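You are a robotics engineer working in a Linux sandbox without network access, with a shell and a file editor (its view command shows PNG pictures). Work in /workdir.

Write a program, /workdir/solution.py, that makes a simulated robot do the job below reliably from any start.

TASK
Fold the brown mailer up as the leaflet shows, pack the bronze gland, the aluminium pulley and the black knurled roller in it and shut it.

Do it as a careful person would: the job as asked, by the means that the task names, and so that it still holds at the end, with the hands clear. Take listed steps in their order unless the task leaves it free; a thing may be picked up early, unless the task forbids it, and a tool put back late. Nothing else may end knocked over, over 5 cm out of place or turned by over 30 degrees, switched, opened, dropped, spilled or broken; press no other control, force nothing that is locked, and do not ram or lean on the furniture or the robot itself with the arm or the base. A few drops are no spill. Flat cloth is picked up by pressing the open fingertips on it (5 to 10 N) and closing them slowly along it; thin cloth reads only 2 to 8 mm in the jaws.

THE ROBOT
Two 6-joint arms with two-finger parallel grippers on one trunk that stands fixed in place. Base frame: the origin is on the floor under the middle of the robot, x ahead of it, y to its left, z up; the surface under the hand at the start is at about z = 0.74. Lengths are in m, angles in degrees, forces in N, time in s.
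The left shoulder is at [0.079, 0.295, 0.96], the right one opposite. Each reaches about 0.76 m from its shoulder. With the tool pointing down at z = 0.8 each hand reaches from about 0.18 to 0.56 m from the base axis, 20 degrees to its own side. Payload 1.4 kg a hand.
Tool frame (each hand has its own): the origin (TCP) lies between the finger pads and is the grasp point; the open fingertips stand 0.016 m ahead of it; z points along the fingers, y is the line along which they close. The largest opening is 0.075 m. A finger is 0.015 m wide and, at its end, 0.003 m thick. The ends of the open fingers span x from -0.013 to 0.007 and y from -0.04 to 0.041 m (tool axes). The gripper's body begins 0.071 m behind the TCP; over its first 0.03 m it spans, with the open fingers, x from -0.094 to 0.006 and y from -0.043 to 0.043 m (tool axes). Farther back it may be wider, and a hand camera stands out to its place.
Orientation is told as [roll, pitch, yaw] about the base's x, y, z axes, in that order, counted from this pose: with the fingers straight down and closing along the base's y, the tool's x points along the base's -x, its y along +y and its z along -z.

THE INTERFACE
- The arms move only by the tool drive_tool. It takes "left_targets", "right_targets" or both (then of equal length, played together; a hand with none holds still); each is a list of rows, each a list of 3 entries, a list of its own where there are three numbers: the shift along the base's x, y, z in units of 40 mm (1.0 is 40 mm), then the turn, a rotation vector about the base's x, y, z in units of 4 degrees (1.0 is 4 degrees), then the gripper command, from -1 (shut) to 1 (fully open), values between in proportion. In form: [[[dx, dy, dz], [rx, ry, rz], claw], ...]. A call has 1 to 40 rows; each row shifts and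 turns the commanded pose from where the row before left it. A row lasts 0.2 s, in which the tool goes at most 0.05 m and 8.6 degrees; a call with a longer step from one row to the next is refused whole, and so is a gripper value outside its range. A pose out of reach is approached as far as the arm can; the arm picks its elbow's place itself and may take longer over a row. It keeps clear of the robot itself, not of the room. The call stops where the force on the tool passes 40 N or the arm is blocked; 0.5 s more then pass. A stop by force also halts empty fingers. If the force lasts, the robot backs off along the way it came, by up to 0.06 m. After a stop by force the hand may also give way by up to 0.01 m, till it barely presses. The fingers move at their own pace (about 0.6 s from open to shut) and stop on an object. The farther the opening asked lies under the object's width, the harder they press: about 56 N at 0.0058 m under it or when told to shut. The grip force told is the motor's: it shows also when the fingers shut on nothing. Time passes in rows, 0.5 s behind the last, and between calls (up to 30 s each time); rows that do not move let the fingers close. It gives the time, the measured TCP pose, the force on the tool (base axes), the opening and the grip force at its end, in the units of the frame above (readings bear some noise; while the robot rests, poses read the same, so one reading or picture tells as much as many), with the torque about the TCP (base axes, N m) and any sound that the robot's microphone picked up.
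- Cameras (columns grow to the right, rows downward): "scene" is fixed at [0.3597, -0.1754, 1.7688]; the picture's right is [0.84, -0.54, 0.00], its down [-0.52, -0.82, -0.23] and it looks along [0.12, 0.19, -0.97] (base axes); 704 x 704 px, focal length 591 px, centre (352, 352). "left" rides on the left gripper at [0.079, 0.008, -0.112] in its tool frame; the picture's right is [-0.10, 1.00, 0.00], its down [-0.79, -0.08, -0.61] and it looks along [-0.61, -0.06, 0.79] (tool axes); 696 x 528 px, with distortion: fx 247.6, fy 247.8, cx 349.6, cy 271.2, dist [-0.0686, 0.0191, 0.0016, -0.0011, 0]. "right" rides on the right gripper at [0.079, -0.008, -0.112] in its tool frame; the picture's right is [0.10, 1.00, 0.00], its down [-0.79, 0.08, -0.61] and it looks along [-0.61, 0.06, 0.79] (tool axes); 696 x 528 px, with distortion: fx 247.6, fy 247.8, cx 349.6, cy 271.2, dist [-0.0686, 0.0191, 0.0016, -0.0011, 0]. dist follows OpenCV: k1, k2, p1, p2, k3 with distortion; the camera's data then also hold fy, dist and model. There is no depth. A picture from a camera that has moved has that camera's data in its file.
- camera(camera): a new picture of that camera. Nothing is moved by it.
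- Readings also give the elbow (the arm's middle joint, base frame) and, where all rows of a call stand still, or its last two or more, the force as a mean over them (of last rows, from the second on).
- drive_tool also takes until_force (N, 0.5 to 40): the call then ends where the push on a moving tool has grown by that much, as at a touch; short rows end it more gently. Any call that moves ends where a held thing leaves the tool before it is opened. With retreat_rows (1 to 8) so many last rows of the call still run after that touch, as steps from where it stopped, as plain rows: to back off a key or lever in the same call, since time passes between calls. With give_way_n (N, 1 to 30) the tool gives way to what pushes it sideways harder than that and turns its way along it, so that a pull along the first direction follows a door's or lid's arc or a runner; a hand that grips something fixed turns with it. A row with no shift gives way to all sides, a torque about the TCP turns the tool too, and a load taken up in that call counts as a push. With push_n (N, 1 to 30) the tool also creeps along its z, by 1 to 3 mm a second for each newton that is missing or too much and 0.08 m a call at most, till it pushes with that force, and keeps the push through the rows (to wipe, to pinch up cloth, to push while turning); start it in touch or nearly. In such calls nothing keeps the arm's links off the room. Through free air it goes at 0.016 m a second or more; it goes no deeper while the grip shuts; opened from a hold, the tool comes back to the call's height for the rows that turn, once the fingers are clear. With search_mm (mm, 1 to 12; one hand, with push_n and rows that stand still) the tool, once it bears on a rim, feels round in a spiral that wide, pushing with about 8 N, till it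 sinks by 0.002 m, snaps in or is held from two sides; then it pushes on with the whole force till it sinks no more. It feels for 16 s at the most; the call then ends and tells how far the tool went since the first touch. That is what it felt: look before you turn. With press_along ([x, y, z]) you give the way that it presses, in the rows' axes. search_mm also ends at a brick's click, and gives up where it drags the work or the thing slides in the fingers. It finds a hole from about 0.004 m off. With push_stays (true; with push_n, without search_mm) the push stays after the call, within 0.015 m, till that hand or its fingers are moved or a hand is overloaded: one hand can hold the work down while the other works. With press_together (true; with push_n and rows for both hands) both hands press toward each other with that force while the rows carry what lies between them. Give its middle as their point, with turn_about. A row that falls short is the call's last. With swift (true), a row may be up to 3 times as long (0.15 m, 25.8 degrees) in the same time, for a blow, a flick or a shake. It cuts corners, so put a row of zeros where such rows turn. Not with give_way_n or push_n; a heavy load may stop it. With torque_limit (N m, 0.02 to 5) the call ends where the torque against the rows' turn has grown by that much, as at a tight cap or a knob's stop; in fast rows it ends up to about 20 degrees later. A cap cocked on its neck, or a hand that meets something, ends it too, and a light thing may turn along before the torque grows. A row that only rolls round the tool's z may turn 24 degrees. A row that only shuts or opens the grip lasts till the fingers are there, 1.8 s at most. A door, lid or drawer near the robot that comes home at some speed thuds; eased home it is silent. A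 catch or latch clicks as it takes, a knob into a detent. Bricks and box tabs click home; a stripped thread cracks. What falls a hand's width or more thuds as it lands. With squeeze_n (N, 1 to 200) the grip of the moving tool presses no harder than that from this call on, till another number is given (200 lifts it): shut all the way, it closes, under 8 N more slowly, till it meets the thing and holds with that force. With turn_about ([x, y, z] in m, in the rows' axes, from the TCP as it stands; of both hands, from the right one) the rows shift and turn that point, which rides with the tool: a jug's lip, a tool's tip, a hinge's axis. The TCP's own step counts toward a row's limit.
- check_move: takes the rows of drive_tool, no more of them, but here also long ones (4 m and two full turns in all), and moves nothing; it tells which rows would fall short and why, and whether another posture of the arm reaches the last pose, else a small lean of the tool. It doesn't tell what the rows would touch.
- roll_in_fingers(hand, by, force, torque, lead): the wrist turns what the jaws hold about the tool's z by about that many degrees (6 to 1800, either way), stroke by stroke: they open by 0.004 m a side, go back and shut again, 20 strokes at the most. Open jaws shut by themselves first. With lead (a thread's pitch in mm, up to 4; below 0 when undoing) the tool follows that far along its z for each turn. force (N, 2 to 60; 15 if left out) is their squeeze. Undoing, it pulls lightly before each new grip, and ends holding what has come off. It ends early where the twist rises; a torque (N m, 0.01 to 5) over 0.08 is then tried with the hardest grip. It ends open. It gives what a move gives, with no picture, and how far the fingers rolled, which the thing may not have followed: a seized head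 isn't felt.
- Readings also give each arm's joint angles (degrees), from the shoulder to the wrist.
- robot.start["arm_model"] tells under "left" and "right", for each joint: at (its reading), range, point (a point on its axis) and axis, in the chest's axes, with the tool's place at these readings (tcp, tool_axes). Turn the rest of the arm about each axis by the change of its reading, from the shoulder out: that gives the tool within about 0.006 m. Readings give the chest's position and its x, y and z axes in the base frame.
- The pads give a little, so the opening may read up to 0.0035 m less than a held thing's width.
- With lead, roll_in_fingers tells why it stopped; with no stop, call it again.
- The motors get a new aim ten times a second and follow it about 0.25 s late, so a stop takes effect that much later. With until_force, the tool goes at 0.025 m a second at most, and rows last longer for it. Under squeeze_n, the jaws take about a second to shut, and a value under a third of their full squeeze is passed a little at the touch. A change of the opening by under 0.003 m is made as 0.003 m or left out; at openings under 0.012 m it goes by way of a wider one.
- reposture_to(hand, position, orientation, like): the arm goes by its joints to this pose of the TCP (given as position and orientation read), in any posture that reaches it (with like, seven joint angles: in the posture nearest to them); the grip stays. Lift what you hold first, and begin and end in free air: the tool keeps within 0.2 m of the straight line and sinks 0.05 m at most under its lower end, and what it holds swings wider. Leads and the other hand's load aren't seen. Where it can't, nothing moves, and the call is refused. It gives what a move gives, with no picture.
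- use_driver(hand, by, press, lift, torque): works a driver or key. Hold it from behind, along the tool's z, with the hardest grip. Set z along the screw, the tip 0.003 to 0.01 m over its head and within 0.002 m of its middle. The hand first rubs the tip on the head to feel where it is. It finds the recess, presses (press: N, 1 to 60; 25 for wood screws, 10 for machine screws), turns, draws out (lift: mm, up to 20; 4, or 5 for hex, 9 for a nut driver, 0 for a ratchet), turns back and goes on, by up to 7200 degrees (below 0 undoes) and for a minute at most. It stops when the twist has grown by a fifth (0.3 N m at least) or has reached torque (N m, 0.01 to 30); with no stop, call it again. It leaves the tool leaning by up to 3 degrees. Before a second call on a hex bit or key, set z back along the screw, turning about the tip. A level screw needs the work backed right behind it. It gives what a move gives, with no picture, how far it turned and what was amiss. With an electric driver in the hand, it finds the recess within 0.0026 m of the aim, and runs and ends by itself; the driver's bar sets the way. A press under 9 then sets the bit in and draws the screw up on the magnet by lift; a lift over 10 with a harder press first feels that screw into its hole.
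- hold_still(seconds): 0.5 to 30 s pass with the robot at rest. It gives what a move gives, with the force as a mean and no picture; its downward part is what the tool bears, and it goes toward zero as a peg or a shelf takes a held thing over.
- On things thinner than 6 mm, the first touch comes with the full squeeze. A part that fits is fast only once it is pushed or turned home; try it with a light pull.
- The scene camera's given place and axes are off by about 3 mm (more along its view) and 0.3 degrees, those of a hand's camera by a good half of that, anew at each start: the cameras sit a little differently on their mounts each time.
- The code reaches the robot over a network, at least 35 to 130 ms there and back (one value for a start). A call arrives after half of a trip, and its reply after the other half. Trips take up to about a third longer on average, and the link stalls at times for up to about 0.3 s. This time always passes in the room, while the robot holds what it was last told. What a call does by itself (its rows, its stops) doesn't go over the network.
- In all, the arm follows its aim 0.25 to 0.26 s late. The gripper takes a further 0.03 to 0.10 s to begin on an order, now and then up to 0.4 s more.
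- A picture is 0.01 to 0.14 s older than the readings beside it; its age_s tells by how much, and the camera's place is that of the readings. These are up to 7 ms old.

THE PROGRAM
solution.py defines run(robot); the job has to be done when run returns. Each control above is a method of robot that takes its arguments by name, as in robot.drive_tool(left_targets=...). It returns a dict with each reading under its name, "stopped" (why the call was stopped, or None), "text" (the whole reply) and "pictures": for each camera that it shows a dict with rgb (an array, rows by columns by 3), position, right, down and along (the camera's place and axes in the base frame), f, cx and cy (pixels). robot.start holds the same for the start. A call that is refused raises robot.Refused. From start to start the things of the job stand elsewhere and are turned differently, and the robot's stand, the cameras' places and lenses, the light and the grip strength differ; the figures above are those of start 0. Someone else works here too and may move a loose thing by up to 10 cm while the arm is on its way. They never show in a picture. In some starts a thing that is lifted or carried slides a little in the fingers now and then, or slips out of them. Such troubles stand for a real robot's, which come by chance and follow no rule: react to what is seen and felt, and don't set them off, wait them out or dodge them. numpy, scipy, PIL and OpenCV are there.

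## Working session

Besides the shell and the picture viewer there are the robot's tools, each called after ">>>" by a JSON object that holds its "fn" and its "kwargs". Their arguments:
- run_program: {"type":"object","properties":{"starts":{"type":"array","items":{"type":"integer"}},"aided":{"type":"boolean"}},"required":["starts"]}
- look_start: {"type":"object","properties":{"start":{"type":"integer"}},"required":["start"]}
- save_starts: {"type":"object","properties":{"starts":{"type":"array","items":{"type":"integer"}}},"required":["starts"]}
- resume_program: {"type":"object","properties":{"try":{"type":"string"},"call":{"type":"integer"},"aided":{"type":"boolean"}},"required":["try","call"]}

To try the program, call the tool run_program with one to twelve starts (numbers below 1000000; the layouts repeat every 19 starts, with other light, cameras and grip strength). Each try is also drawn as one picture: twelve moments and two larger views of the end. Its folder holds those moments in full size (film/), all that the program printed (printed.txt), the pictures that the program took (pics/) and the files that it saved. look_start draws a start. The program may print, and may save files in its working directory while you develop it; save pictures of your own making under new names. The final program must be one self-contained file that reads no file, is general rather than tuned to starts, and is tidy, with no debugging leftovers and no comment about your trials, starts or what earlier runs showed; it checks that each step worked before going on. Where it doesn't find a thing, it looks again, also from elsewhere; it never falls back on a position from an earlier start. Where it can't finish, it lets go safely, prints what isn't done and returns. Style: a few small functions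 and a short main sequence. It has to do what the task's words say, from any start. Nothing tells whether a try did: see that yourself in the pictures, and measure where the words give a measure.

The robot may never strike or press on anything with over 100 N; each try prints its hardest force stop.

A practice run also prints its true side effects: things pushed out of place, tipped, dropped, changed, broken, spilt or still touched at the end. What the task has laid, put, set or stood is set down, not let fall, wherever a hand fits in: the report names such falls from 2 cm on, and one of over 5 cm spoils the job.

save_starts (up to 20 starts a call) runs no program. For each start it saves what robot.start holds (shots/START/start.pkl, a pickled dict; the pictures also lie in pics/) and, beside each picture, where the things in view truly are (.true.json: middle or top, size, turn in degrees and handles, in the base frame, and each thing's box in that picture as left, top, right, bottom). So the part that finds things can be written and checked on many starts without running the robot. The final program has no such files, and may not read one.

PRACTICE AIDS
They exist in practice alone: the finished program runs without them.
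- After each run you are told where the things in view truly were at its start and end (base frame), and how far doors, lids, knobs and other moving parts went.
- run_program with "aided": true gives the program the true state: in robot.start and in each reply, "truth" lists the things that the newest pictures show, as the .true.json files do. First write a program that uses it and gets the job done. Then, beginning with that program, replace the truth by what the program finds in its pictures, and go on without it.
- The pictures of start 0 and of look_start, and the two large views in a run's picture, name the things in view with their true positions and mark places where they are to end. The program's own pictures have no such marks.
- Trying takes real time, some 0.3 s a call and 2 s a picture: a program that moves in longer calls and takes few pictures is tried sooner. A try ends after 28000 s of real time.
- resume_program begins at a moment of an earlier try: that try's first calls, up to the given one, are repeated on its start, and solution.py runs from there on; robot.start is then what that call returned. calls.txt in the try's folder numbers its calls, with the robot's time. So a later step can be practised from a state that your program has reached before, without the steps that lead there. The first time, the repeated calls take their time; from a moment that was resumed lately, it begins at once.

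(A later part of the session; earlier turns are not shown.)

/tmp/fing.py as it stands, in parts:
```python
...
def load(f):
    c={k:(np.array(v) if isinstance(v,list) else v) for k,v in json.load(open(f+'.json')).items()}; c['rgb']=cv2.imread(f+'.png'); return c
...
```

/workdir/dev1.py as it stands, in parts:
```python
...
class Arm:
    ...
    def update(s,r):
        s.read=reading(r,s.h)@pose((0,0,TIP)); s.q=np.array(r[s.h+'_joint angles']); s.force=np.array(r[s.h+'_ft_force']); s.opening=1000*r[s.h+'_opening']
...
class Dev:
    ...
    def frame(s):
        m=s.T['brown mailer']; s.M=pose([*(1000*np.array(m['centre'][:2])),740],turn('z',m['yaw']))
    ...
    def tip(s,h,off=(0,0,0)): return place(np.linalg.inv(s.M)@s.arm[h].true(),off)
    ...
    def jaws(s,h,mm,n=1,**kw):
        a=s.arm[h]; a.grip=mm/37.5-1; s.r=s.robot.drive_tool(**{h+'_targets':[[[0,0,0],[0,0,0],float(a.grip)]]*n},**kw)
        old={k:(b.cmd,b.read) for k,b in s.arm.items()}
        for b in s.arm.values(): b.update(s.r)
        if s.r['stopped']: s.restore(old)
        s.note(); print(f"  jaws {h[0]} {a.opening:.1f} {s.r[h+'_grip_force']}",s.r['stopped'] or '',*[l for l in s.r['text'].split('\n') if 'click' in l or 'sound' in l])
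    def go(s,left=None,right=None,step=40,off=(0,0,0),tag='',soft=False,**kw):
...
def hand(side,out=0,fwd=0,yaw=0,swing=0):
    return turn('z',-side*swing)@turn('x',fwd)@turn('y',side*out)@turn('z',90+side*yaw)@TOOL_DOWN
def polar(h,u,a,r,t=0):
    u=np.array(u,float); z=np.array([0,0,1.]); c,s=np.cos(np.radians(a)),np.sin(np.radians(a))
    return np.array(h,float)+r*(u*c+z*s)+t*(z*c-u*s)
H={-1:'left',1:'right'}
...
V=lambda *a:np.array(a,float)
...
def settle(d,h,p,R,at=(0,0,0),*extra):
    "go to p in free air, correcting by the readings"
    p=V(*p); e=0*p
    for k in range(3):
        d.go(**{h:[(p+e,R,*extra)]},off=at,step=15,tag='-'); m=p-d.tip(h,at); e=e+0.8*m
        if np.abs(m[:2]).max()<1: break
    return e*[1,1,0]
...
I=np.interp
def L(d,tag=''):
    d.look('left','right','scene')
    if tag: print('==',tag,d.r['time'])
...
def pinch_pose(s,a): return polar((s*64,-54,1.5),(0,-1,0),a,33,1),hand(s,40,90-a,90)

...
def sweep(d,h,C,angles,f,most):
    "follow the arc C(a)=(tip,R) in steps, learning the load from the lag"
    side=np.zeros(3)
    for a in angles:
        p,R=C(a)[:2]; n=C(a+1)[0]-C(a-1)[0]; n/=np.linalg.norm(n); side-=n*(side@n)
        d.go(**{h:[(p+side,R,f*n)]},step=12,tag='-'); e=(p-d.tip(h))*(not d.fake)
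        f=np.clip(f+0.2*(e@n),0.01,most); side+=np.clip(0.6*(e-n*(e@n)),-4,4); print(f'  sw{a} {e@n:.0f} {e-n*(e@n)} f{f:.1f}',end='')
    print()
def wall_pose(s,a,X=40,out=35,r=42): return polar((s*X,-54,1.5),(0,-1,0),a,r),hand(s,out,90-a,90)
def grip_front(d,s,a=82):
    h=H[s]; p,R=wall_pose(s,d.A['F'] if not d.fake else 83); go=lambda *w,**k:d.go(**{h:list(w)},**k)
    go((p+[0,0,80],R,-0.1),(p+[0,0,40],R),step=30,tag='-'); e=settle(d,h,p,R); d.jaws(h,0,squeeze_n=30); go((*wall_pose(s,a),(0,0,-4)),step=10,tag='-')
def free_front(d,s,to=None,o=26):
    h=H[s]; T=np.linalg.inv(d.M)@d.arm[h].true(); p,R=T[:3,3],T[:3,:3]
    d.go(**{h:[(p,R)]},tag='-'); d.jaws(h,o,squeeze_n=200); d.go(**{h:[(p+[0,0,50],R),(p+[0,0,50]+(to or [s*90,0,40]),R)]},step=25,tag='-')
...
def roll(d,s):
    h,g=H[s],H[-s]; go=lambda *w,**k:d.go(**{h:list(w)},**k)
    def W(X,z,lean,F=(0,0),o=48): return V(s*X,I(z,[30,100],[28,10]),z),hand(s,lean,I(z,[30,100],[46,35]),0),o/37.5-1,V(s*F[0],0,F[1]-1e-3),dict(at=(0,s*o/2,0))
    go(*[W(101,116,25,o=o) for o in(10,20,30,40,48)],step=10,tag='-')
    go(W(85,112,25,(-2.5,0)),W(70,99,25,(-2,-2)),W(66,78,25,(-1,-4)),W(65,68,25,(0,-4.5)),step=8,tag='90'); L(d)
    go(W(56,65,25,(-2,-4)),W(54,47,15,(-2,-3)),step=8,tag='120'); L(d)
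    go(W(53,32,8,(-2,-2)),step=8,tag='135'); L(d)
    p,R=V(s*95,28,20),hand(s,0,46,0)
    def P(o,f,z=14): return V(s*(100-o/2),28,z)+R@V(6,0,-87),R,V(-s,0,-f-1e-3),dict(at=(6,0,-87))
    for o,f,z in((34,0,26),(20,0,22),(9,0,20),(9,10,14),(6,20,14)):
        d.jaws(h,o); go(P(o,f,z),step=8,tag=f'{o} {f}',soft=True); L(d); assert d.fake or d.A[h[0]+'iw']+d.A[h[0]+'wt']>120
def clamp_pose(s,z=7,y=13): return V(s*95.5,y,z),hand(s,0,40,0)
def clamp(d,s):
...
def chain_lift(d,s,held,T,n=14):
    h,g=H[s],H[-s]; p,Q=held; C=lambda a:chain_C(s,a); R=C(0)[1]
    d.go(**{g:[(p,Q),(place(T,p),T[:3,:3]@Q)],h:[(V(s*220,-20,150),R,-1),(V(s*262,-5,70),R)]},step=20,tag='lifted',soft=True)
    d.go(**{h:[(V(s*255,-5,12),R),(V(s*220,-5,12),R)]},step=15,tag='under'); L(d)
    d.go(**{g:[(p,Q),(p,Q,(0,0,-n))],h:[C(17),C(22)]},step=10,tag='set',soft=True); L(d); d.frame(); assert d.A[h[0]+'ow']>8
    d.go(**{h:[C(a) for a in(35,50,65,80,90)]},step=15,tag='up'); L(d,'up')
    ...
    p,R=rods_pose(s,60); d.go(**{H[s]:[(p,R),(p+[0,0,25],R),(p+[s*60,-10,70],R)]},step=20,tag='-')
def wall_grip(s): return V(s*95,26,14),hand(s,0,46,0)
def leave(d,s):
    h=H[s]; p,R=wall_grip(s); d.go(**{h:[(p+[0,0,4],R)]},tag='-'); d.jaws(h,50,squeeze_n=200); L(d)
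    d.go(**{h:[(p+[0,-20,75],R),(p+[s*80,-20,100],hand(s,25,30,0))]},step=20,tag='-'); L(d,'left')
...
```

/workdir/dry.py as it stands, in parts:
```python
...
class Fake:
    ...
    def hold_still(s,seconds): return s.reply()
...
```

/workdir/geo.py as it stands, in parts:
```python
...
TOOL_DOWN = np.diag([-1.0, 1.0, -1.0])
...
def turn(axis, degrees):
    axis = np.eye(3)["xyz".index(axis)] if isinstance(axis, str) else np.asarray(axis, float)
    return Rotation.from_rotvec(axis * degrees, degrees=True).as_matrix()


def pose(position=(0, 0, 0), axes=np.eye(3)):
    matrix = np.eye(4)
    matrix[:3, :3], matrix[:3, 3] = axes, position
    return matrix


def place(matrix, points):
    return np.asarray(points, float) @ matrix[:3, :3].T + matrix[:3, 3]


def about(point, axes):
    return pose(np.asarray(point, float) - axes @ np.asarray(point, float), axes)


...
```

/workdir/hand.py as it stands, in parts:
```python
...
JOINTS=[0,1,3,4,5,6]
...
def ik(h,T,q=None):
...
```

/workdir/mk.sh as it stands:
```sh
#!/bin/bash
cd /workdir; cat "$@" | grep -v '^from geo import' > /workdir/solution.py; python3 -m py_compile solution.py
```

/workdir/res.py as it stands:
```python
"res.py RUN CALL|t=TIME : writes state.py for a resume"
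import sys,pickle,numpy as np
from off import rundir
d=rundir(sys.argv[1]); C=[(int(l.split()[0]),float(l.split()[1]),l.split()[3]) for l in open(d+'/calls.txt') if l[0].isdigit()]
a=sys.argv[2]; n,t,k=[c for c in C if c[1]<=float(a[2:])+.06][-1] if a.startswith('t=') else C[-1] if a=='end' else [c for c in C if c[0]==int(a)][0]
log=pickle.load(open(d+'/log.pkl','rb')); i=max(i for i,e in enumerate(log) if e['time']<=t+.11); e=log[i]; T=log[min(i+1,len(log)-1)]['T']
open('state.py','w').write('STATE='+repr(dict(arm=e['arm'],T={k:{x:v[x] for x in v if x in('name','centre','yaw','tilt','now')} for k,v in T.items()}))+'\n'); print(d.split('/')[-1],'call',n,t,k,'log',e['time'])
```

```bash
cd /workdir
python3 - <<'E'
s=open('/workdir/dev1.py').read()
a=s.index("    p,R=V(s*95,28,20),hand(s,0,46,0)\n    def P(o,f,z=14)"); b=s.index("def clamp_pose(")
s=s[:a]+'''    P=lambda o,f,z:palm(s,f,z,100-o/2-1)
    for o,z in((34,28),(21,28)): d.jaws(h,o); go(P(o,0,z),step=8,tag=f'{o}',soft=True)
    L(d); d.jaws(h,0,squeeze_n=10); go(P(10,0,27),step=8,tag='shut',soft=True); L(d)
    for f in(12,20,27):
        go(P(10,f,22),step=8,tag=f'{f}',soft=True)
        if 'click' in d.r['text']: break
    L(d)
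def palm(s,f,z=22,X=94): R=hand(s,0,46,0); return V(s*X,32,z)+R@V(6,0,-75),R,V(0,0,-f-1e-3),dict(at=(6,0,-75))
'''+s[b:]
s=s.replace("def wall_grip(s): return V(s*95,26,14),hand(s,0,46,0)","def wall_grip(s): return V(s*95,32,23),hand(s,0,46,0)")
open('/workdir/dev1.py','w').write(s)
E
cat > e.py <<'E'
def run(robot):
    d=Dev(robot,10)
    if d.fake: d.T['brown mailer'].update(centre=[.385,.0,.741],yaw=-91); d.frame(); d.go(left=[pinch_pose(-1,84)],right=[wall_grip(1)])
    L(d); d.frame()
    d.go(right=[palm(1,12)],step=15); d.jaws('right',0,squeeze_n=25)
    free_front(d,-1,o=45); L(d,'free'); d.frame()
    chain_lift(d,-1,wall_grip(1),pose((0,0,6))@about((100,0,0),turn('y',6)),n=12)
    roll(d,-1); L(d,'second'); leave(d,-1); leave(d,1)
E
grep -n drive runs/069_start10/calls.txt | tail -n 9; python3 res.py 069 t=378.5;  ./mk.sh geo.py fit0.py cal.py dev1.py state.py e.py; python3 dry.py 10
```

```text
304:304 369.3 s drive_tool
305:305 371.5 s drive_tool
309:309 373.4 s drive_tool
313:313 375.2 s drive_tool
317:317 377.2 s drive_tool
321:321 379.4 s drive_tool
325:325 381.1 s drive_tool
326:326 382.7 s drive_tool
330:330 385.4 s drive_tool
069_start10 call 320 377.5 camera log 377.2
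dry ok 29 calls 48 s
```

>>> {"fn": "resume_program", "kwargs": {"try": "069_start10", "call": 320, "aided": true}}

```text
start 10: the program ran to its end; ended at 434 s after 76 calls; force stops 0; side effects: none; picture: runs/070_start10/film.png
truly, at the start (base frame, m): brown mailer middle [0.371, 0.037, 0.741], turned -101.0 degrees; bronze gland middle [0.336, 0.265, 0.748], turned -47.0 degrees; brown mailer inside top [0.375, 0.036, 0.743], turned -101.0 degrees; aluminium pulley middle [0.535, 0.243, 0.748], turned -148.0 degrees; black knurled roller middle [0.556, -0.235, 0.748], turned 101.0 degrees; brown mailer right outer wall middle [0.346, -0.092, 0.741], turned to -0.0 degrees (shut 90.0, open 0.0); brown mailer left front ear middle [0.31, 0.17, 0.741], turned to -0.0 degrees (shut 90.0, open 0.0); brown mailer right wall top middle [0.339, -0.128, 0.741], turned to 0.0 degrees (shut 90.0, open 0.0); brown mailer left outer wall middle [0.397, 0.166, 0.741], turned to -0.0 degrees (shut 90.0, open 0.0); brown mailer left wall top middle [0.404, 0.201, 0.741], turned to 0.0 degrees (shut 90.0, open 0.0); brown mailer right front ear middle [0.265, -0.064, 0.741], turned to -0.0 degrees (shut 90.0, open 0.0); brown mailer right inner wall middle [0.333, -0.163, 0.741], turned to 0.0 degrees (shut 90.0, open 0.0); brown mailer left inner wall middle [0.41, 0.236, 0.741], turned to 0.0 degrees (shut 90.0, open 0.0); brown mailer right back ear middle [0.433, -0.096, 0.741], turned to 0.0 degrees (shut 90.0, open 0.0); brown mailer left back ear middle [0.478, 0.137, 0.741], turned to 0.0 degrees (shut 90.0, open 0.0); brown mailer front wall middle [0.286, 0.053, 0.741], turned to 0.0 degrees (shut 90.0, open 0.0)
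truly, at the end (base frame, m): brown mailer middle [0.383, -0.014, 0.741], turned -92.0 degrees; bronze gland middle [0.351, 0.442, 0.748], turned -15.0 degrees; brown mailer inside top [0.387, -0.014, 0.743], turned -92.0 degrees; aluminium pulley middle [0.453, 0.438, 0.748], turned -122.0 degrees; black knurled roller middle [0.386, -0.437, 0.748], turned 72.0 degrees; brown mailer right lid wing middle [0.434, -0.128, 0.86], turned to -1.4 degrees (shut 90.0, open 0.0); brown mailer left lid wing middle [0.442, 0.095, 0.86], turned to -1.5 degrees (shut 90.0, open 0.0); brown mailer left wall top middle [0.388, 0.124, 0.796], turned to 56.4 degrees (shut 90.0, open 0.0); brown mailer left inner wall middle [0.387, 0.093, 0.812], turned to 50.1 degrees (shut 90.0, open 0.0); brown mailer right wall top middle [0.379, -0.109, 0.808], turned to 80.1 degrees (shut 90.0, open 0.0); brown mailer right outer wall middle [0.379, -0.113, 0.775], turned to 89.7 degrees (shut 90.0, open 0.0); brown mailer left outer wall middle [0.387, 0.105, 0.767], turned to 51.3 degrees (shut 90.0, open 0.0); brown mailer right inner wall middle [0.379, -0.106, 0.776], turned to 99.1 degrees (shut 90.0, open 0.0); brown mailer right back ear middle [0.409, -0.11, 0.773], turned to 89.6 degrees (shut 90.0, open 0.0); brown mailer left back ear middle [0.416, 0.079, 0.773], turned to 90.8 degrees (shut 90.0, open 0.0); brown mailer left front ear middle [0.357, 0.081, 0.773], turned to 91.0 degrees (shut 90.0, open 0.0)
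truly, parts that move: brown mailer right outer wall turns from 90 (shut) to 0 (open) degrees: -0 at the start, -0 to 90.3 on the way, 89.7 at the end; brown mailer left front ear turns from 90 (shut) to 0 (open) degrees: -0 at the start, -0 to 172 on the way, 91 at the end; brown mailer right wall top turns from 90 (shut) to 0 (open) degrees: 0 at the start, 0 to 80.2 on the way, 80.1 at the end; brown mailer left outer wall turns from 90 (shut) to 0 (open) degrees: -0 at the start, -0 to 90.6 on the way, 51.3 at the end; brown mailer left wall top turns from 90 (shut) to 0 (open) degrees: 0 at the start, 0 to 98.1 on the way, 56.4 at the end; brown mailer right front ear turns from 90 (shut) to 0 (open) degrees: -0 at the start, -0 to 89.9 on the way, 89.6 at the end; brown mailer right inner wall turns from 90 (shut) to 0 (open) degrees: 0 at the start, 0 to 111.3 on the way, 99.1 at the end; brown mailer left inner wall turns from 90 (shut) to 0 (open) degrees: 0 at the start, 0 to 76.7 on the way, 50.1 at the end
5 
  LOOK [-0.  0.] -91.0 tilt 0 B=90 F=90 lfe=104 Lid=-1 rbe=90 rfe=90 riw=100 rlw=-1 row=90 rwt=80
== free 384.1
lifted l [-262.3   -4.4   75.1] F[ 0.5 -1.6 -0.3] o0 r [103.8  31.2  24.9] F[ 0.3  0.8 -0.1] o9
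under l [-223.    -4.2   11.4] F[-1.9  0.6 -0.5] o0
  LOOK [ 5. -5.] -91.0 tilt 4 B=90 F=90 Lid=-1 rbe=90 rfe=90 riw=100 rlw=-1 row=90 rwt=80
set l [-217.2   -0.8   35.3] F[-1.   1.5 -0.7] o0 r [99.7 27.3 19.7] F[0.7 1.4 9.2] o9
  LOOK [ 6. -1.] -92.0 tilt 1 B=90 F=90 liw=6 low=11 lwt=7 Lid=-1 rbe=90 rfe=90 riw=100 rlw=-1 row=90 rwt=80
up l [-107.3   -1.6  119.5] F[-0.7  1.2 -0.3] o0
  LOOK [0. 0.] -92.0 tilt 1 B=90 lfe=104 liw=6 low=81 lwt=7 rbe=90 rfe=90 riw=100 rlw=-1 row=90 rwt=80
== up 397.2
90 l [-89.8  18.7  58.4] F[ 0.3 -0.7  4.4] o48
  LOOK [0. 0.] -92.0 tilt 0 lbe=102 lfe=103 liw=14 llw=-2 low=87 lwt=93 rbe=90 rfe=90 riw=100 rlw=-1 row=90 rwt=80
120 l [-75.5  29.3  49.8] F[-1.6 -1.8  4.1] o48
  LOOK [0. 0.] -92.0 tilt 0 B=90 lfe=110 liw=34 llw=-3 low=90 lwt=83 rfe=90 riw=100 rlw=-1 row=90 rwt=80
135 l [-75.   31.6  34.8] F[-2.3  0.6  2.5] o48
  LOOK [0. 0.] -92.0 tilt 0 B=90 F=91 lfe=99 liw=37 llw=-2 low=91 lwt=97 rfe=90 rlw=-1 row=90 rwt=80
  jaws l 33.4 3.0 
34 l [-82.2  32.7  30.8] F[-0.4 -1.7  0.9] o34
  jaws l 22.1 12.3 
21 l [-88.6  34.3  30.5] F[-0.1 -0.4  2.4] o22
  LOOK [1. 0.] -92.0 tilt 0 B=90 F=91 lbe=93 lfe=94 liw=77 llw=-2 low=90 lwt=87 rfe=90 rlw=-1 row=90 rwt=80
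  jaws l 21.6 9.9 
shut l [-90.4  34.9  30.7] F[-0.3 -1.6  1.3] o20
  LOOK [1. 0.] -92.0 tilt 0 B=90 F=91 lbe=91 lfe=91 llw=-2 low=90 lwt=84 rfe=90 rlw=-1 row=90 rwt=80
12 l [-91.1  33.9  27.1] F[-0.8 -3.4 12.5] o20
20 l [-91.7  32.4  21.9] F[ 0.8 -1.7 15.4] o21
OFFSET left [-91.8  64.7 -74.9] [  0.   0. -27.]
27 l [-92.8  30.3  17.1] F[-0.3 -1.1 19. ] o21
  LOOK [1. 0.] -92.0 tilt 0 B=90 F=91 lbe=91 lfe=91 llw=-2 low=89 lwt=84 rfe=90 rlw=-1 row=90 rwt=80
  LOOK [1. 0.] -92.0 tilt 0 B=90 F=91 lbe=91 lfe=91 llw=-2 low=89 lwt=84 rfe=90 rlw=-1 row=90 rwt=80
== second 421.6
  jaws l 50.2 0.1 
  LOOK [1. 0.] -92.0 tilt 0 B=90 lbe=91 lfe=91 liw=74 llw=-2 low=88 lwt=79 rfe=90 rlw=-1 row=90 rwt=80
  LOOK [1. 0.] -92.0 tilt 0 B=90 F=91 liw=50 llw=-2 low=52 lwt=56 rbe=90 rfe=90 riw=100 rlw=-1 row=90 rwt=80
== left 428.2
  jaws r 50.6 0.1 
  LOOK [1. 0.] -92.0 tilt 0 B=90 F=91 liw=50 llw=-2 low=51 lwt=56 rbe=90 rfe=90 riw=99 rlw=-1 row=90 rwt=80
  LOOK [1. 0.] -92.0 tilt 0 lbe=91 lfe=91 liw=50 llw=-2 low=51 lwt=56 Lid=-1 rbe=90 rfe=90 riw=99 rlw=-1 row=90 rwt=80
== left 433.6
```

```bash
cd /workdir; python3 - <<'E'
s=open('/workdir/dev1.py').read()
a=s.index("    L(d); d.jaws(h,0,squeeze_n=10); go(P(10,0,27)"); b=s.index("def palm(")
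s=s[:a]+'''    seat(d,s)
def seat(d,s):
    h=H[s]; go=lambda *w,**k:d.go(**{h:list(w)},**k)
    d.jaws(h,0,squeeze_n=30); go(palm(s,0,27),step=8,tag='shut',soft=True); L(d); d.jaws(h,0,squeeze_n=11)
    for f in(12,20,25):
        go(palm(s,f),step=8,tag=f'{f}',soft=True); print(d.r[h+'_grip_force'])
        if 'click' in d.r['text']: break
    L(d)
'''+s[b:]
open('/workdir/dev1.py','w').write(s)
E
cat > e.py <<'E'
def run(robot):
    d=Dev(robot,10)
    if d.fake: d.T['brown mailer'].update(centre=[.385,.0,.741],yaw=-91); d.frame(); d.go(left=[wall_grip(-1)],right=[wall_grip(1)])
    L(d); d.frame()
    seat(d,-1); L(d,'second'); leave(d,-1); leave(d,1)
E
grep -n drive runs/070_start10/calls.txt | tail -n 14; python3 - <<'E'
import pickle
for e in pickle.load(open('/workdir/runs/070_start10/log.pkl','rb'))[-14:]: print(e['time'],e['arm']['left'][1],'rows' in e)
E
```

```text
359:359 410.6 s drive_tool
360:360 412.3 s drive_tool
361:361 413.1 s drive_tool
365:365 414.3 s drive_tool
366:366 415.7 s drive_tool
370:370 418.3 s drive_tool
371:371 419.9 s drive_tool
372:372 421.6 s drive_tool
379:379 424.4 s drive_tool
380:380 425.4 s drive_tool
384:384 428.2 s drive_tool
388:388 429.6 s drive_tool
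389:389 430.8 s drive_tool
393:393 433.6 s drive_tool
410.6 -0.09333333333333338 True
412.3 -0.43999999999999995 False
413.1 -0.43999999999999995 True
414.3 -1.0 False
415.7 -1.0 True
418.3 -1.0 True
419.9 -1.0 True
421.6 -1.0 True
424.4 -1.0 True
425.4 0.33333333333333326 False
428.2 0.33333333333333326 True
429.6 0.33333333333333326 True
430.8 0.33333333333333326 False
433.6 0.33333333333333326 True
```

```bash
cd /workdir; python3 res.py 070 361;  ./mk.sh geo.py fit0.py cal.py dev1.py state.py e.py; python3 dry.py 10
```

```text
070_start10 call 361 413.1 drive_tool log 413.1
dry ok 13 calls 18 s
```

>>> {"fn": "resume_program", "kwargs": {"try": "070_start10", "call": 361, "aided": true}}

```text
start 10: the program ran to its end; ended at 434 s after 36 calls; force stops 0; side effects: none; picture: runs/071_start10/film.png
truly, at the start (base frame, m): brown mailer middle [0.371, 0.037, 0.741], turned -101.0 degrees; bronze gland middle [0.336, 0.265, 0.748], turned -47.0 degrees; brown mailer inside top [0.375, 0.036, 0.743], turned -101.0 degrees; aluminium pulley middle [0.535, 0.243, 0.748], turned -148.0 degrees; black knurled roller middle [0.556, -0.235, 0.748], turned 101.0 degrees; brown mailer right outer wall middle [0.346, -0.092, 0.741], turned to -0.0 degrees (shut 90.0, open 0.0); brown mailer left front ear middle [0.31, 0.17, 0.741], turned to -0.0 degrees (shut 90.0, open 0.0); brown mailer right wall top middle [0.339, -0.128, 0.741], turned to 0.0 degrees (shut 90.0, open 0.0); brown mailer left outer wall middle [0.397, 0.166, 0.741], turned to -0.0 degrees (shut 90.0, open 0.0); brown mailer left wall top middle [0.404, 0.201, 0.741], turned to 0.0 degrees (shut 90.0, open 0.0); brown mailer right front ear middle [0.265, -0.064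, 0.741], turned to -0.0 degrees (shut 90.0, open 0.0); brown mailer right inner wall middle [0.333, -0.163, 0.741], turned to 0.0 degrees (shut 90.0, open 0.0); brown mailer left inner wall middle [0.41, 0.236, 0.741], turned to 0.0 degrees (shut 90.0, open 0.0); brown mailer right back ear middle [0.433, -0.096, 0.741], turned to 0.0 degrees (shut 90.0, open 0.0); brown mailer left back ear middle [0.478, 0.137, 0.741], turned to 0.0 degrees (shut 90.0, open 0.0); brown mailer front wall middle [0.286, 0.053, 0.741], turned to 0.0 degrees (shut 90.0, open 0.0)
truly, at the end (base frame, m): brown mailer middle [0.384, -0.014, 0.741], turned -93.0 degrees; bronze gland middle [0.351, 0.442, 0.748], turned -15.0 degrees; brown mailer inside top [0.388, -0.014, 0.743], turned -93.0 degrees; aluminium pulley middle [0.453, 0.438, 0.748], turned -122.0 degrees; black knurled roller middle [0.386, -0.437, 0.748], turned 72.0 degrees; brown mailer right lid wing middle [0.434, -0.128, 0.86], turned to -1.4 degrees (shut 90.0, open 0.0); brown mailer left lid wing middle [0.444, 0.094, 0.86], turned to -1.5 degrees (shut 90.0, open 0.0); brown mailer left wall top middle [0.388, 0.081, 0.809], turned to 69.4 degrees (shut 90.0, open 0.0); brown mailer right wall top middle [0.379, -0.109, 0.808], turned to 80.1 degrees (shut 90.0, open 0.0); brown mailer right outer wall middle [0.379, -0.113, 0.775], turned to 89.7 degrees (shut 90.0, open 0.0); brown mailer left outer wall middle [0.388, 0.084, 0.775], turned to 89.9 degrees (shut 90.0, open 0.0); brown mailer left inner wall middle [0.388, 0.077, 0.777], turned to 109.2 degrees (shut 90.0, open 0.0); brown mailer right inner wall middle [0.38, -0.106, 0.776], turned to 99.2 degrees (shut 90.0, open 0.0); brown mailer right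 back ear middle [0.409, -0.111, 0.773], turned to 89.7 degrees (shut 90.0, open 0.0); brown mailer left back ear middle [0.418, 0.079, 0.773], turned to 89.8 degrees (shut 90.0, open 0.0); brown mailer lid middle [0.439, -0.017, 0.86], turned to -1.3 degrees (shut 90.0, open 0.0)
truly, parts that move: brown mailer right outer wall turns from 90 (shut) to 0 (open) degrees: -0 at the start, -0 to 90.3 on the way, 89.7 at the end; brown mailer left front ear turns from 90 (shut) to 0 (open) degrees: -0 at the start, -0 to 172 on the way, 89.7 at the end; brown mailer right wall top turns from 90 (shut) to 0 (open) degrees: 0 at the start, 0 to 80.1 on the way, 80.1 at the end; brown mailer left outer wall turns from 90 (shut) to 0 (open) degrees: -0 at the start, -0 to 90.6 on the way, 89.9 at the end; brown mailer left wall top turns from 90 (shut) to 0 (open) degrees: 0 at the start, 0 to 98.1 on the way, 69.4 at the end; brown mailer right front ear turns from 90 (shut) to 0 (open) degrees: -0 at the start, -0 to 89.8 on the way, 89.7 at the end; brown mailer right inner wall turns from 90 (shut) to 0 (open) degrees: 0 at the start, 0 to 100.4 on the way, 99.2 at the end; brown mailer left inner wall turns from 90 (shut) to 0 (open) degrees: 0 at the start, 0 to 110.7 on the way, 109.2 at the end
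  LOOK [0. 0.] -92.0 tilt 0 B=90 F=91 lbe=93 lfe=94 liw=77 llw=-2 low=90 lwt=87 rfe=90 rlw=-1 row=90 rwt=80
  jaws l 17.8 16.5 
shut l [-95.4  35.5  31.7] F[ 0.1 -0.1 -0.1] o9
  LOOK [-0.  1.] -92.0 tilt 0 B=90 F=91 lfe=90 liw=111 llw=-2 low=90 lwt=69 rfe=90 rlw=-1 row=90 rwt=80
  jaws l 8.6 36.1 
12 l [-96.2  34.   29. ] F[-1.4 -2.7 16. ] o9
35.5
20 l [-96.9  32.4  27.4] F[-1.8 -6.  24. ] o9
36.2
25 l [-99.3  29.8  22.2] F[-1.1 -4.9 24.5] o9
36.1
  LOOK [-0.  1.] -92.0 tilt 0 B=90 F=91 lfe=90 liw=110 llw=-2 low=90 lwt=70 rfe=90 rlw=-1 row=90 rwt=80
  LOOK [-0.  1.] -92.0 tilt 0 B=90 F=91 lfe=90 liw=110 llw=-2 low=90 lwt=70 rfe=90 rlw=-1 row=90 rwt=80
== second 421.7
  jaws l 50.6 0.0 
  LOOK [-0.  1.] -93.0 tilt 0 B=90 F=91 lfe=90 liw=109 llw=-2 low=90 lwt=69 rfe=90 rlw=-1 row=90 rwt=80
  LOOK [-0.  1.] -93.0 tilt 0 B=90 F=91 llw=-2 low=90 lwt=69 Lid=-1 rbe=90 rfe=90 riw=100 rlw=-1 row=90 rwt=80
== left 428.2
  jaws r 49.8 0.1 
  LOOK [-0.  1.] -93.0 tilt 0 B=90 F=91 liw=109 llw=-2 low=90 lwt=69 rbe=90 rfe=90 riw=99 rlw=-1 row=90 rwt=80
  LOOK [-0.  1.] -93.0 tilt 0 lbe=90 liw=109 llw=-2 low=90 lwt=69 Lid=-1 rbe=90 rfe=90 riw=99 rlw=-1 row=90 rwt=80
== left 433.9
```

```bash
cd /workdir
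python3 - <<'E'
s=open('/workdir/dev1.py').read()
s=s.replace("d.jaws(h,0,squeeze_n=30); go(palm(s,0,27),step=8,tag='shut',soft=True); L(d); d.jaws(h,0,squeeze_n=11)","d.jaws(h,0,n=3,squeeze_n=30); go(palm(s,0,27),step=8,tag='shut',soft=True); d.jaws(h,14); d.jaws(h,0,n=3,squeeze_n=10); L(d)")
s+='''
def pack(d,name,s,spot,fwd,dia,to=None):
    h=H[s]; go=lambda *w,**k:d.go(**{h:list(w)},**k); inv=np.linalg.inv(d.M); xy=1000*V(*d.T[name]['centre'][:2]); v=xy-[60,-300*s]; az=np.degrees(np.arctan2(v[1],v[0]))
    R=inv[:3,:3]@turn('z',az)@turn('y',-fwd)@TOOL_DOWN; p=place(inv,(*(xy+4*v/np.linalg.norm(v)),746)); up=lambda z:V(0,0,z)
    go((p+up(130),R,1),(p+up(40),R),tag='-'); go((p,R),step=15,tag='-'); d.jaws(h,0,n=2,squeeze_n=35)
    Q=hand(s,0,fwd,0); q=V(spot[0],spot[1]+4,9)
    go((p+up(110),R),(V(s*200,-30,125),Q),(q+up(105)+[0,-15,0],Q),step=30,tag='-'); e=settle(d,h,q+up(45),Q); print(d.tip(h)); go((q+e,Q),step=10,tag='set'); d.jaws(h,dia+7,squeeze_n=200)
    go((q+e+up(28),Q),step=12,tag='-')
    if to:
        u=np.sign(to); a=V(spot[0]-u*(dia/2+10),q[1]-2,10); d.jaws(h,0); go((a+e+up(25),Q),(a+e,Q),(V(to-u*(dia/2+3),a[1],10)+e,Q,(u,0,0)),step=10,tag='pushed'); go((V(to-u*(dia/2+9),a[1],30),Q),step=12,tag='-')
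    go((V(0,-15,125),Q),(V(s*200,-30,140),Q),step=25,tag='-'); L(d); d.frame(); print(name,place(np.linalg.inv(d.M),1000*V(*d.T[name]['centre'])),d.T[name]['tilt'])
def flap(d,s=1,to=125,dwell=8):
    h=H[s]; go=lambda *w,**k:d.go(**{h:list(w)},**k); R=hand(s,76,0,90); p=V(s*58,54,197)
    def G(a,back=0): T=about((0,54,172),turn('x',a)); return place(T,p-back*R[:,2]),T[:3,:3]@R
    go((V(s*220,0,190),hand(s,50,0,60),0),G(0,60),step=30,tag='-'); e=settle(d,h,*G(0)); d.jaws(h,0,squeeze_n=35); L(d)
    for A in((15,30,45,60),(75,90,105,115,to)): go(*[(*G(a),V(0,0,-1),dict(M=(0.2,0,0))) for a in A],step=15,tag='flap',soft=True); L(d)
    d.robot.hold_still(seconds=dwell); go(*[G(a) for a in(105,90,75)],step=15,tag='-',soft=True); d.jaws(h,25,squeeze_n=200); go(G(75,90),step=25,tag='-'); L(d,'flap'); d.frame()
def wing(d,s,o=58):
    h=H[s]; go=lambda *w,**k:d.go(**{h:list(w)},**k); at=(0,s*(o/2+1),0)
    R=lambda a:hand(s,78,0,90,I(a,[0,90],[15,0]))
    C=lambda a:(polar2(s,a),R(a))
    go((V(s*230,20,150),R(0),o/37.5-1),(V(s*190,85,110),R(0)),(V(s*128,80,110),R(0)),off=at,step=30,tag='-')
    for A in((0,20,40,60),(80,100,120,140)): go(*[(*C(a),2.5*V(-s*np.sin(np.radians(a)),-np.cos(np.radians(a)),0)) for a in A],off=at,step=12,tag='wing'); L(d)
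    p=V(s*54,52,116); go((p,R(90)),step=8,tag='-'); d.jaws(h,0,n=2,squeeze_n=20); L(d); d.jaws(h,66,squeeze_n=200); go((p+[s*90,0,10],R(90)),step=20,tag='-'); L(d,'wing')
def polar2(s,a,r=40,t=-4):
    c,n=np.cos(np.radians(a)),np.sin(np.radians(a)); return V(s*(87+r*c-t*n),54-r*n-t*c,I(a,[0,90],[110,116]))
'''
open('/workdir/dev1.py','w').write(s)
E
cat > e.py <<'E'
def run(robot):
    d=Dev(robot,10)
    if d.fake:
        d.T['brown mailer'].update(centre=[.385,.0,.741],yaw=-91); d.frame(); d.go(left=[wall_grip(-1)],right=[wall_grip(1)])
        for n,p in(('bronze gland',(.35,.44)),('aluminium pulley',(.45,.44)),('black knurled roller',(.38,-.44))): d.T[n].update(centre=[*p,.748])
    L(d); d.frame()
    seat(d,-1); L(d,'second'); leave(d,-1); leave(d,1); d.frame()
    d.go(right=[(V(250,-30,150),hand(1,0,20,0))],tag='-')
    pack(d,'bronze gland',-1,(-20,16),33,54,-44); pack(d,'aluminium pulley',-1,(22,16),33,50,45); pack(d,'black knurled roller',1,(0,-20),18,42); L(d,'packed')
    flap(d); grip_front(d,-1,90); d.go(left=[(*wall_pose(-1,90),(0,0,-12))],step=10); d.frame(); wing(d,1)
E
./mk.sh geo.py fit0.py cal.py dev1.py state.py e.py; python3 dry.py 10
```

```text
dry ok 68 calls 120 scall 53 e.py:[10, -11, -14]  r J4=1@2/10  r UNREACH=-235@10/10 J3  r keepout=-85@10/10 j4
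call 54 e.py:[10, -10, -14]  r UNREACH=-204@1/7 J3  r keepout=-76@1/7 j4  r J4=1@7/7
call 55 e.py:[10, -10, -311]  r J4=1@1/1
call 56 e.py:[10, -10, -14]  r J4=1@1/4
```

```bash
cd /workdir; sed -n 1,200p hand.py | cut -c1-240
```

```text
from geo import *
from cal import ARM
from scipy.spatial import ConvexHull
np.set_printoptions(precision=0,suppress=True,linewidth=200)
JOINTS=[0,1,3,4,5,6]
def down(yaw=0,lean=0,toward=0): return turn('z',toward)@turn('y',-lean)@turn('z',-toward)@turn('z',yaw)@TOOL_DOWN
def rotvec(R): return Rotation.from_matrix(R).as_rotvec(degrees=True)
def box(x0,x1,y0,y1,z0,z1): return np.array([(x,y,z) for x in(x0,x1) for y in(y0,y1) for z in(z0,z1)],float)
def cyl(c,axis,r,h0,h1,n=10):
    axis=np.array(axis,float); axis=axis/np.linalg.norm(axis); u=np.cross(axis,[.3,.5,.8]); u/=np.linalg.norm(u); v=np.cross(axis,u)
    return np.array([np.array(c)+h*axis+r*(np.cos(a)*u+np.sin(a)*v) for h in(h0,h1) for a in np.arange(n)*2*np.pi/n])
FZ=[(16,-6,5,2),(0,-18,6,5),(-20,-42,6,10),(-40,-70,6,20),(-55,-90,6,30),(-71,-92,6,30)]
def hand_parts(opening):
    "convex parts in the TCP frame"
    g=opening/2; P={}
    for s in(-1,1):
        for i,(a,b) in enumerate(zip(FZ,FZ[1:])):
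            P[f'f{i}{"-+"[s>0]}']=np.array([(x,s*(g+y),z) for z,x0,x1,t in(a,b) for x in(x0,x1) for y in(0,t)],float)
    P['body']=box(-94,6,-45,45,-101,-71); P['motor']=cyl((-44,0,0),(0,0,-1),29,101,200)
    c=np.array([79,0,-112.]); al=np.array([-.61,0,.79]); dn=np.array([-.79,0,-.61])
    P['cam']=np.array([c+a*al+b*dn+[0,y,0] for a in(0,-20) for b in(-11,11) for y in(-20,20)])
    P['stick']=box(-20,75,-10,10,-126,-118)
    return P
def ik(h,T,q=None):
    m=ARM[h]; q=np.array(m['at'] if q is None else q,float)
    for i in range(60):
        P,A,F=joint_axes(m,q); F=F@pose((0,0,TIP)); J=np.r_[np.cross(np.radians(A),F[:3,3]-P).T,3*A.T][:,JOINTS]
        e=np.r_[T[:3,3]-F[:3,3],3*rotvec(T[:3,:3]@F[:3,:3].T)]
        if np.abs(e).max()<0.2: break
        dq=np.linalg.solve(J.T@J+1e-2*np.eye(6),J.T@e); q[JOINTS]+=dq*min(1,15/np.abs(dq).max())
        q=np.clip(q,*np.array(m['range']).T)
    return q,np.abs(e).max()
def arm_parts(h,M,p,R,opening=0):
    T=M@pose(p,R); q,e=ik(h,T); P,A,F=joint_axes(ARM[h],q); I=np.linalg.inv(M)
    parts={n:place(pose(p,R)@pose((0,0,-TIP)),v) for n,v in hand_parts(opening).items()}
    if e<1:
        L=np.linalg.norm(P[4]-P[3])
        for n,v in dict(drum=cyl(P[5],A[5],34,-5,47),j4=cyl(P[4],A[4],34,-35,35),fore=cyl(P[3],P[4]-P[3],30,0,L),upper=cyl(P[1],P[3]-P[1],35,0,264)).items(): parts[n]=place(I,v)
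    lim=np.array(ARM[h]['range']); marg=np.minimum(q-lim[:,0],lim[:,1]-q)[JOINTS]
    return parts,q[JOINTS],e,marg.min()
def outline_pts(o,step=5):
    o=np.array(o,float); lo,hi=o.min(0),o.max(0)
    G=[(x,y) for x in np.arange(lo[0],hi[0],step) for y in np.arange(lo[1],hi[1],step) if cv2.pointPolygonTest(np.float32(o),(x,y),False)>0]
    for a,b in zip(o,np.roll(o,-1,0)): G+=list(np.linspace(a,b,int(np.linalg.norm(b-a)/2)+2))
    return np.c_[np.array(G),np.zeros(len(G))]
PTS={n:outline_pts(v[3]) for n,v in PANELS.items()}
def sd(hull,pts): E=ConvexHull(hull).equations; return (pts@E[:,:3].T+E[:,3]).max(1).min()
def dense(v):
    i,j=np.triu_indices(len(v),1); return np.vstack([v]+[v[i]*t+v[j]*(1-t) for t in(.25,.5,.75)])
def F(**k):
    "F=front B=back L=lid Fl=flap; e,o,t,i,w with optional l/r prefix"
    full={'e':['front ear','back ear'],'fe':['front ear'],'be':['back ear'],'o':['outer'],'t':['top'],'i':['inner'],'w':['wing']}; out={}
    for n,a in k.items():
        if n in('F','B','L','Fl'): out[dict(F='front',B='back',L='lid',Fl='flap')[n]]=a; continue
        sides=['left','right']
        if n not in full: sides=[dict(l='left',r='right')[n[0]]]; n=n[1:]
        for s in sides:
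            for w in full[n]: out[f'{s} {w}']=a
    return out
SCENES=[]
def check(tag,folds,left=None,right=None,xc=400,yc=0,near=12,draw=False,yaw=-90):
    M=pose((xc,yc,740),turn('z',yaw)); PP=panel_poses(folds); pts={n:place(PP[n],PTS[n]) for n in PANELS}; out=[]; A={}
    plate=place(np.linalg.inv(M),box(-100,178,-450,450,800,890)); trunk=place(np.linalg.inv(M),box(-100,150,-200,200,890,1200))
    for h,w in(('left',left),('right',right)):
        if w is None: continue
        parts,q,e,marg=arm_parts(h,M,*w); A[h]=parts; s=f'{h[0].upper()}:'+(f' UNREACH {e:.0f} {q}' if e>1 else f' lim{marg:.0f}{q}' if marg<10 else '')
        for n,P in pts.items():
            d,k=min((sd(v,P)-1.5,k) for k,v in parts.items())
            if d<near: s+=f' {"".join(x[0] for x in n.split()) if " " in n else n}/{k}={d:.0f}'
        d,k=min((v[:,2].min(),k) for k,v in parts.items() if k[:2] not in('f0','f1'))
        if d<near: s+=f' table/{k}={d:.0f}'
        d,k=min((min(sd(plate,dense(v)),sd(trunk,dense(v))),k) for k,v in parts.items() if k!='upper')
        if d<25: s+=f' plate/{k}={d:.0f}'
        out.append(s)
    if len(A)==2:
        d,k=min((min(sd(v,dense(u)),sd(u,dense(v))),a+'-'+b) for a,v in A['left'].items() for b,u in A['right'].items() if np.linalg.norm(v.mean(0)-u.mean(0))<220) if any(np.linalg.norm(v.mean(0)-u.mean(0))<220 for v in A['left'].values() f
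        if d<20: out.append(f'hands {k}={d:.0f}')
    print(tag,' | '.join(out))
    if draw: SCENES.append((tag,PP,A))
def render(w=400):
    rows=[]
    for tag,PP,A in SCENES:
        ims=[]
        for ax,c in[(((1,0,0),(0,0,-1)),(0,0,140)),(((0,1,0),(0,0,-1)),(0,0,140)),(((1,0,0),(0,-1,0)),(0,20,0))]:
            im=np.full((int(w*.75),w,3),255,np.uint8); f=lambda P:np.round(((P-c)@np.array(ax).T*w/520+[w/2,w*.375])*16).astype(np.int32)
            for n,v in PANELS.items(): cv2.polylines(im,[f(place(PP[n],np.c_[np.array(v[3],float),np.zeros(len(v[3]))]))],True,(30,90,160),1,cv2.LINE_AA,4)
            for h,parts in A.items():
                for k,v in parts.items():
                    if k!='upper': cv2.polylines(im,[cv2.convexHull(f(v))],True,(200,60,0) if h=='left' else (0,140,0),1,cv2.LINE_AA,4)
            cv2.putText(im,tag,(3,12),0,.4,(0,0,0)); ims.append(im)
        rows.append(np.hstack(ims))
    cv2.imwrite('/workdir/v/a.png',np.vstack(rows))
def hand(side,out=0,fwd=0,yaw=0,swing=0):
    "side -1 left/+1 right; yaw 0: default (closing along X), 90: body side inward (closing along Y); out: hand leans outward; fwd: hand leans toward robot; swing: about Z, + = fingers point toward lid"
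    return turn('z',-side*swing)@turn('x',fwd)@turn('y',side*out)@turn('z',90+side*yaw)@TOOL_DOWN
def arcp(r,a): return r*np.cos(np.radians(a)),1.5+r*np.sin(np.radians(a))
```

```bash
cd /workdir; cat > c3.py <<'E'
from hand import *
V=lambda *a:np.array(a,float)
M=pose((384,-14,740),turn('z',-92))
for out,f0 in((76,0),(68,0),(60,0),(76,20)):
    s=1; q=None; R=hand(s,out,0,90); p=V(s*58,54,197)
    q,e=ik('right',M@pose(V(150,54,197),hand(1,40,20,90)))
    for a in(0,20,40,60,90,110,125):
        T=about((0,54,172),turn('x',a)); q,e=ik('right',M@T@pose(p,R),q); print(out,a,q[JOINTS],round(e))
E
python3 c3.py
```

```text
76 0 [  9.  20. 114.   8.  18. -51.] 0
76 20 [ 10.  13. 128. -13.  22. -57.] 0
76 40 [ 12.  11. 141. -37.  25. -64.] 0
76 60 [ 13.  17. 150. -62.  28. -74.] 0
76 90 [ 14.  39. 155. -88.  30. -90.] 54
76 110 [  13.   53.  162.  -88.   29. -101.] 137
76 125 [  12.   61.  175.  -88.   26. -109.] 221
68 0 [ 11.  20. 107.  24.  26. -58.] 0
68 20 [ 13.  10. 125.  -1.  30. -61.] 0
68 40 [ 15.   5. 141. -27.  35. -67.] 0
68 60 [ 17.  11. 153. -57.  40. -75.] 0
68 90 [ 18.  38. 161. -88.  42. -90.] 78
68 110 [  17.   56.  175.  -88.   40. -100.] 184
68 125 [  15.   87.  175.  -88.   36. -107.] 304
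60 0 [ 14.  20. 101.  34.  34. -61.] 0
60 20 [ 16.   8. 122.   8.  40. -63.] 0
60 40 [ 19.   1. 140. -19.  46. -68.] 0
60 60 [ 22.   6. 155. -52.  52. -75.] 0
60 90 [ 24.  38. 165. -88.  56. -90.] 99
60 110 [  22.   66.  175.  -88.   53. -100.] 223
60 125 [ -31.  106.  175.  -88.    2. -118.] 295
76 0 [  9.  20. 114.   8.  18. -51.] 0
76 20 [ 10.  13. 128. -13.  22. -57.] 0
76 40 [ 12.  11. 141. -37.  25. -64.] 0
76 60 [ 13.  17. 150. -62.  28. -74.] 0
76 90 [ 14.  39. 155. -88.  30. -90.] 54
76 110 [  13.   53.  162.  -88.   29. -101.] 137
76 125 [  12.   61.  175.  -88.   26. -109.] 221
```

```bash
cd /workdir; cat > c3.py <<'E'
from hand import *
V=lambda *a:np.array(a,float); I=np.interp
for yc in(-14,30):
  M=pose((384,yc,740),turn('z',-90))
  for t1,th1 in((0,-30),(5,-30),(0,-15),(8,-15)):
    s=1; q,e=ik('right',M@pose(V(150,54,197),hand(1,40,20,90))); out=[]
    for f in(0,20,40,60,90,110,125):
        th=I(f,[0,90],[0,th1]); T=about((0,54,67.5),turn('x',th))@about((0,54,172),turn('x',f)); R=hand(s,90-I(f,[0,90],[20,t1]),0,90)
        q,e=ik('right',M@T@pose(V(s*58,54,197),R),q); out.append(f'{f}:{q[4:]}{"" if e<1 else round(e)}')
    print(yc,t1,th1,*out)
E
python3 c3.py
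```

```text
-14 0 -30 0:[ 26.  23. -61.] 20:[  4.  20. -61.] 40:[-19.  17. -61.] 60:[-43.  14. -62.] 90:[-78.   7. -60.] 110:[-84.   7. -80.] 125:[-87.   7. -95.]
-14 5 -30 0:[ 26.  23. -61.] 20:[  6.  21. -62.] 40:[-15.  20. -63.] 60:[-36.  17. -66.] 90:[-64.  13. -71.] 110:[-81.  13. -84.] 125:[-88.  13. -93.]14
-14 0 -15 0:[ 26.  23. -61.] 20:[ -1.  21. -61.] 40:[-28.  18. -63.] 60:[-54.  15. -67.] 90:[-85.   8. -75.] 110:[-88.   8. -95.]6 125:[ -88.    8. -110.]12
-14 8 -15 0:[ 26.  23. -61.] 20:[  2.  23. -62.] 40:[-22.  22. -66.] 60:[-46.  21. -71.] 90:[-78.  18. -82.] 110:[-88.  18. -93.]30 125:[ -88.   17. -101.]71
30 0 -30 0:[ 13.  26. -48.] 20:[ -9.  25. -49.] 40:[-30.  23. -51.] 60:[-51.  20. -54.] 90:[-77.  14. -60.] 110:[-83.  14. -80.] 125:[-86.  14. -95.]
30 5 -30 0:[ 13.  26. -48.] 20:[ -7.  26. -50.] 40:[-26.  25. -54.] 60:[-44.  24. -58.] 90:[-68.  19. -67.] 110:[-81.  20. -82.] 125:[-88.  20. -94.]7
30 0 -15 0:[ 13.  26. -48.] 20:[-13.  26. -50.] 40:[-38.  25. -54.] 60:[-60.  22. -61.] 90:[-84.  15. -75.] 110:[-88.  15. -95.]1 125:[ -88.   15. -110.]8
30 8 -15 0:[ 13.  26. -48.] 20:[-10.  28. -52.] 40:[-31.  29. -57.] 60:[-52.  28. -65.] 90:[-79.  25. -80.] 110:[-88.  25. -94.]24 125:[ -88.   25. -104.]58
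```

```bash
cd /workdir; python3 - <<'E'
s=open('/workdir/dev1.py').read()
a=s.index("def flap(d,"); b=s.index("def wing(d,")
s=s[:a]+'''def lid_grip(s,back=0): R=hand(s,68,0,90); return V(s*72,53,128)-back*R[:,2],R
def hold_lid(d,s):
    h=H[s]; go=lambda *w,**k:d.go(**{h:list(w)},**k)
    go((V(s*210,10,150),hand(s,40,10,45),-0.1),lid_grip(s,95),lid_grip(s,40),step=30,tag='-'); e=settle(d,h,*lid_grip(s)); d.jaws(h,0,n=2,squeeze_n=45); go((*lid_grip(s),(0,0,-8)),step=10,tag='lid held'); L(d); d.frame()
def free_lid(d,s,o=30):
    h=H[s]; d.go(**{h:[lid_grip(s)]},tag='-'); d.jaws(h,o,squeeze_n=200); d.go(**{h:[lid_grip(s,100)]},step=20,tag='-')
def flap(d,s=1,to=128,dwell=8):
    h=H[s]; go=lambda *w,**k:d.go(**{h:list(w)},**k); R=lambda a:hand(s,I(a,[0,90],[62,52]),I(a,[60,125],[0,45]),0)
    C=lambda a,X=45:(polar((s*X,54,172),(0,1,0),90+a,47,I(a,[0,90],[-7,-3])),R(a))
    go((V(s*200,20,200),R(0),-1),C(-25,170),C(-25),step=30,tag='-')
    sweep(d,h,C,(0,20,40,60,80,100,115,to),1.5,6); L(d)
    d.robot.hold_still(seconds=dwell); go(*[C(a) for a in(105,85,65,45)],C(45,170),step=25,tag='-'); L(d,'flap'); d.frame()
'''+s[b:]
a=s.index("def wing(d,"); b=s.index("def polar2(")
s=s[:a]+'''def wing(d,s,o=58):
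    h=H[s]; go=lambda *w,**k:d.go(**{h:list(w)},**k); at=(0,-s*(o/2+1),0)
    R=lambda a:hand(s,70,0,90,I(a,[0,90],[10,0]))
    C=lambda a:(polar2(s,a),R(a))
    go((V(s*200,50,150),R(0),o/37.5-1),(V(s*185,72,125),R(0)),(V(s*128,72,110),R(0)),off=at,step=30,tag='-')
    for A in((0,20,40,60),(80,100,120,140)): go(*[(*C(a),2.5*V(-s*np.sin(np.radians(a)),-np.cos(np.radians(a)),0)) for a in A],off=at,step=12,tag='wing'); L(d)
    go(wing_pinch(s),step=8,tag='-'); d.jaws(h,0,n=2,squeeze_n=28); go((*wing_pinch(s),(0,0,-8)),step=10,tag='pinched',soft=True); L(d,'wing'); d.frame()
def wing_pinch(s,back=0): R=hand(s,70,0,90); return V(s*56,51,116)-back*R[:,2],R
def free_wing(d,s):
    h=H[s]; d.go(**{h:[wing_pinch(s)]},tag='-'); d.jaws(h,50,squeeze_n=200); d.go(**{h:[wing_pinch(s,100)]},step=15,tag='-')
'''+s[b:]
open('/workdir/dev1.py','w').write(s)
s=open('/workdir/e.py').read()
s=s[:s.index("    flap(d); grip")]+"    hold_lid(d,-1); flap(d); wing(d,1); free_lid(d,-1); wing(d,-1); d.robot.hold_still(seconds=3); free_wing(d,-1); free_wing(d,1); L(d,'wings')\n"
open('/workdir/e.py','w').write(s)
E
./mk.sh geo.py fit0.py cal.py dev1.py state.py e.py; python3 dry.py 10
python3 - <<'E'
import sys; sys.path.insert(0,'/workdir')
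from hand import *
for s in(1,-1): print(hand(s,70,0,90)@np.array([0,-s*30.,0]), hand(s,40,0,90)@np.array([0,-s*30.,0]))
E
```

```text
dry ok 83 calls 141 s
[ 0. 30. -0.] [ 0. 30. -0.]
[ 0. 30.  0.] [ 0. 30.  0.]
```

```bash
cd /workdir; python3 - <<'E'
s=open('/workdir/dev1.py').read()
s=s.replace("def wing(d,s,o=58):\n    h=H[s]; go=lambda *w,**k:d.go(**{h:list(w)},**k); at=(0,-s*(o/2+1),0)","def wing(d,s,o=58):\n    h=H[s]; go=lambda *w,**k:d.go(**{h:list(w)},**k); at=(0,s*(o/2+1),0)")
open('/workdir/dev1.py','w').write(s)
E
./mk.sh geo.py fit0.py cal.py dev1.py state.py e.py; python3 dry.py 10
```

```text
dry ok 83 calls 140 s
```

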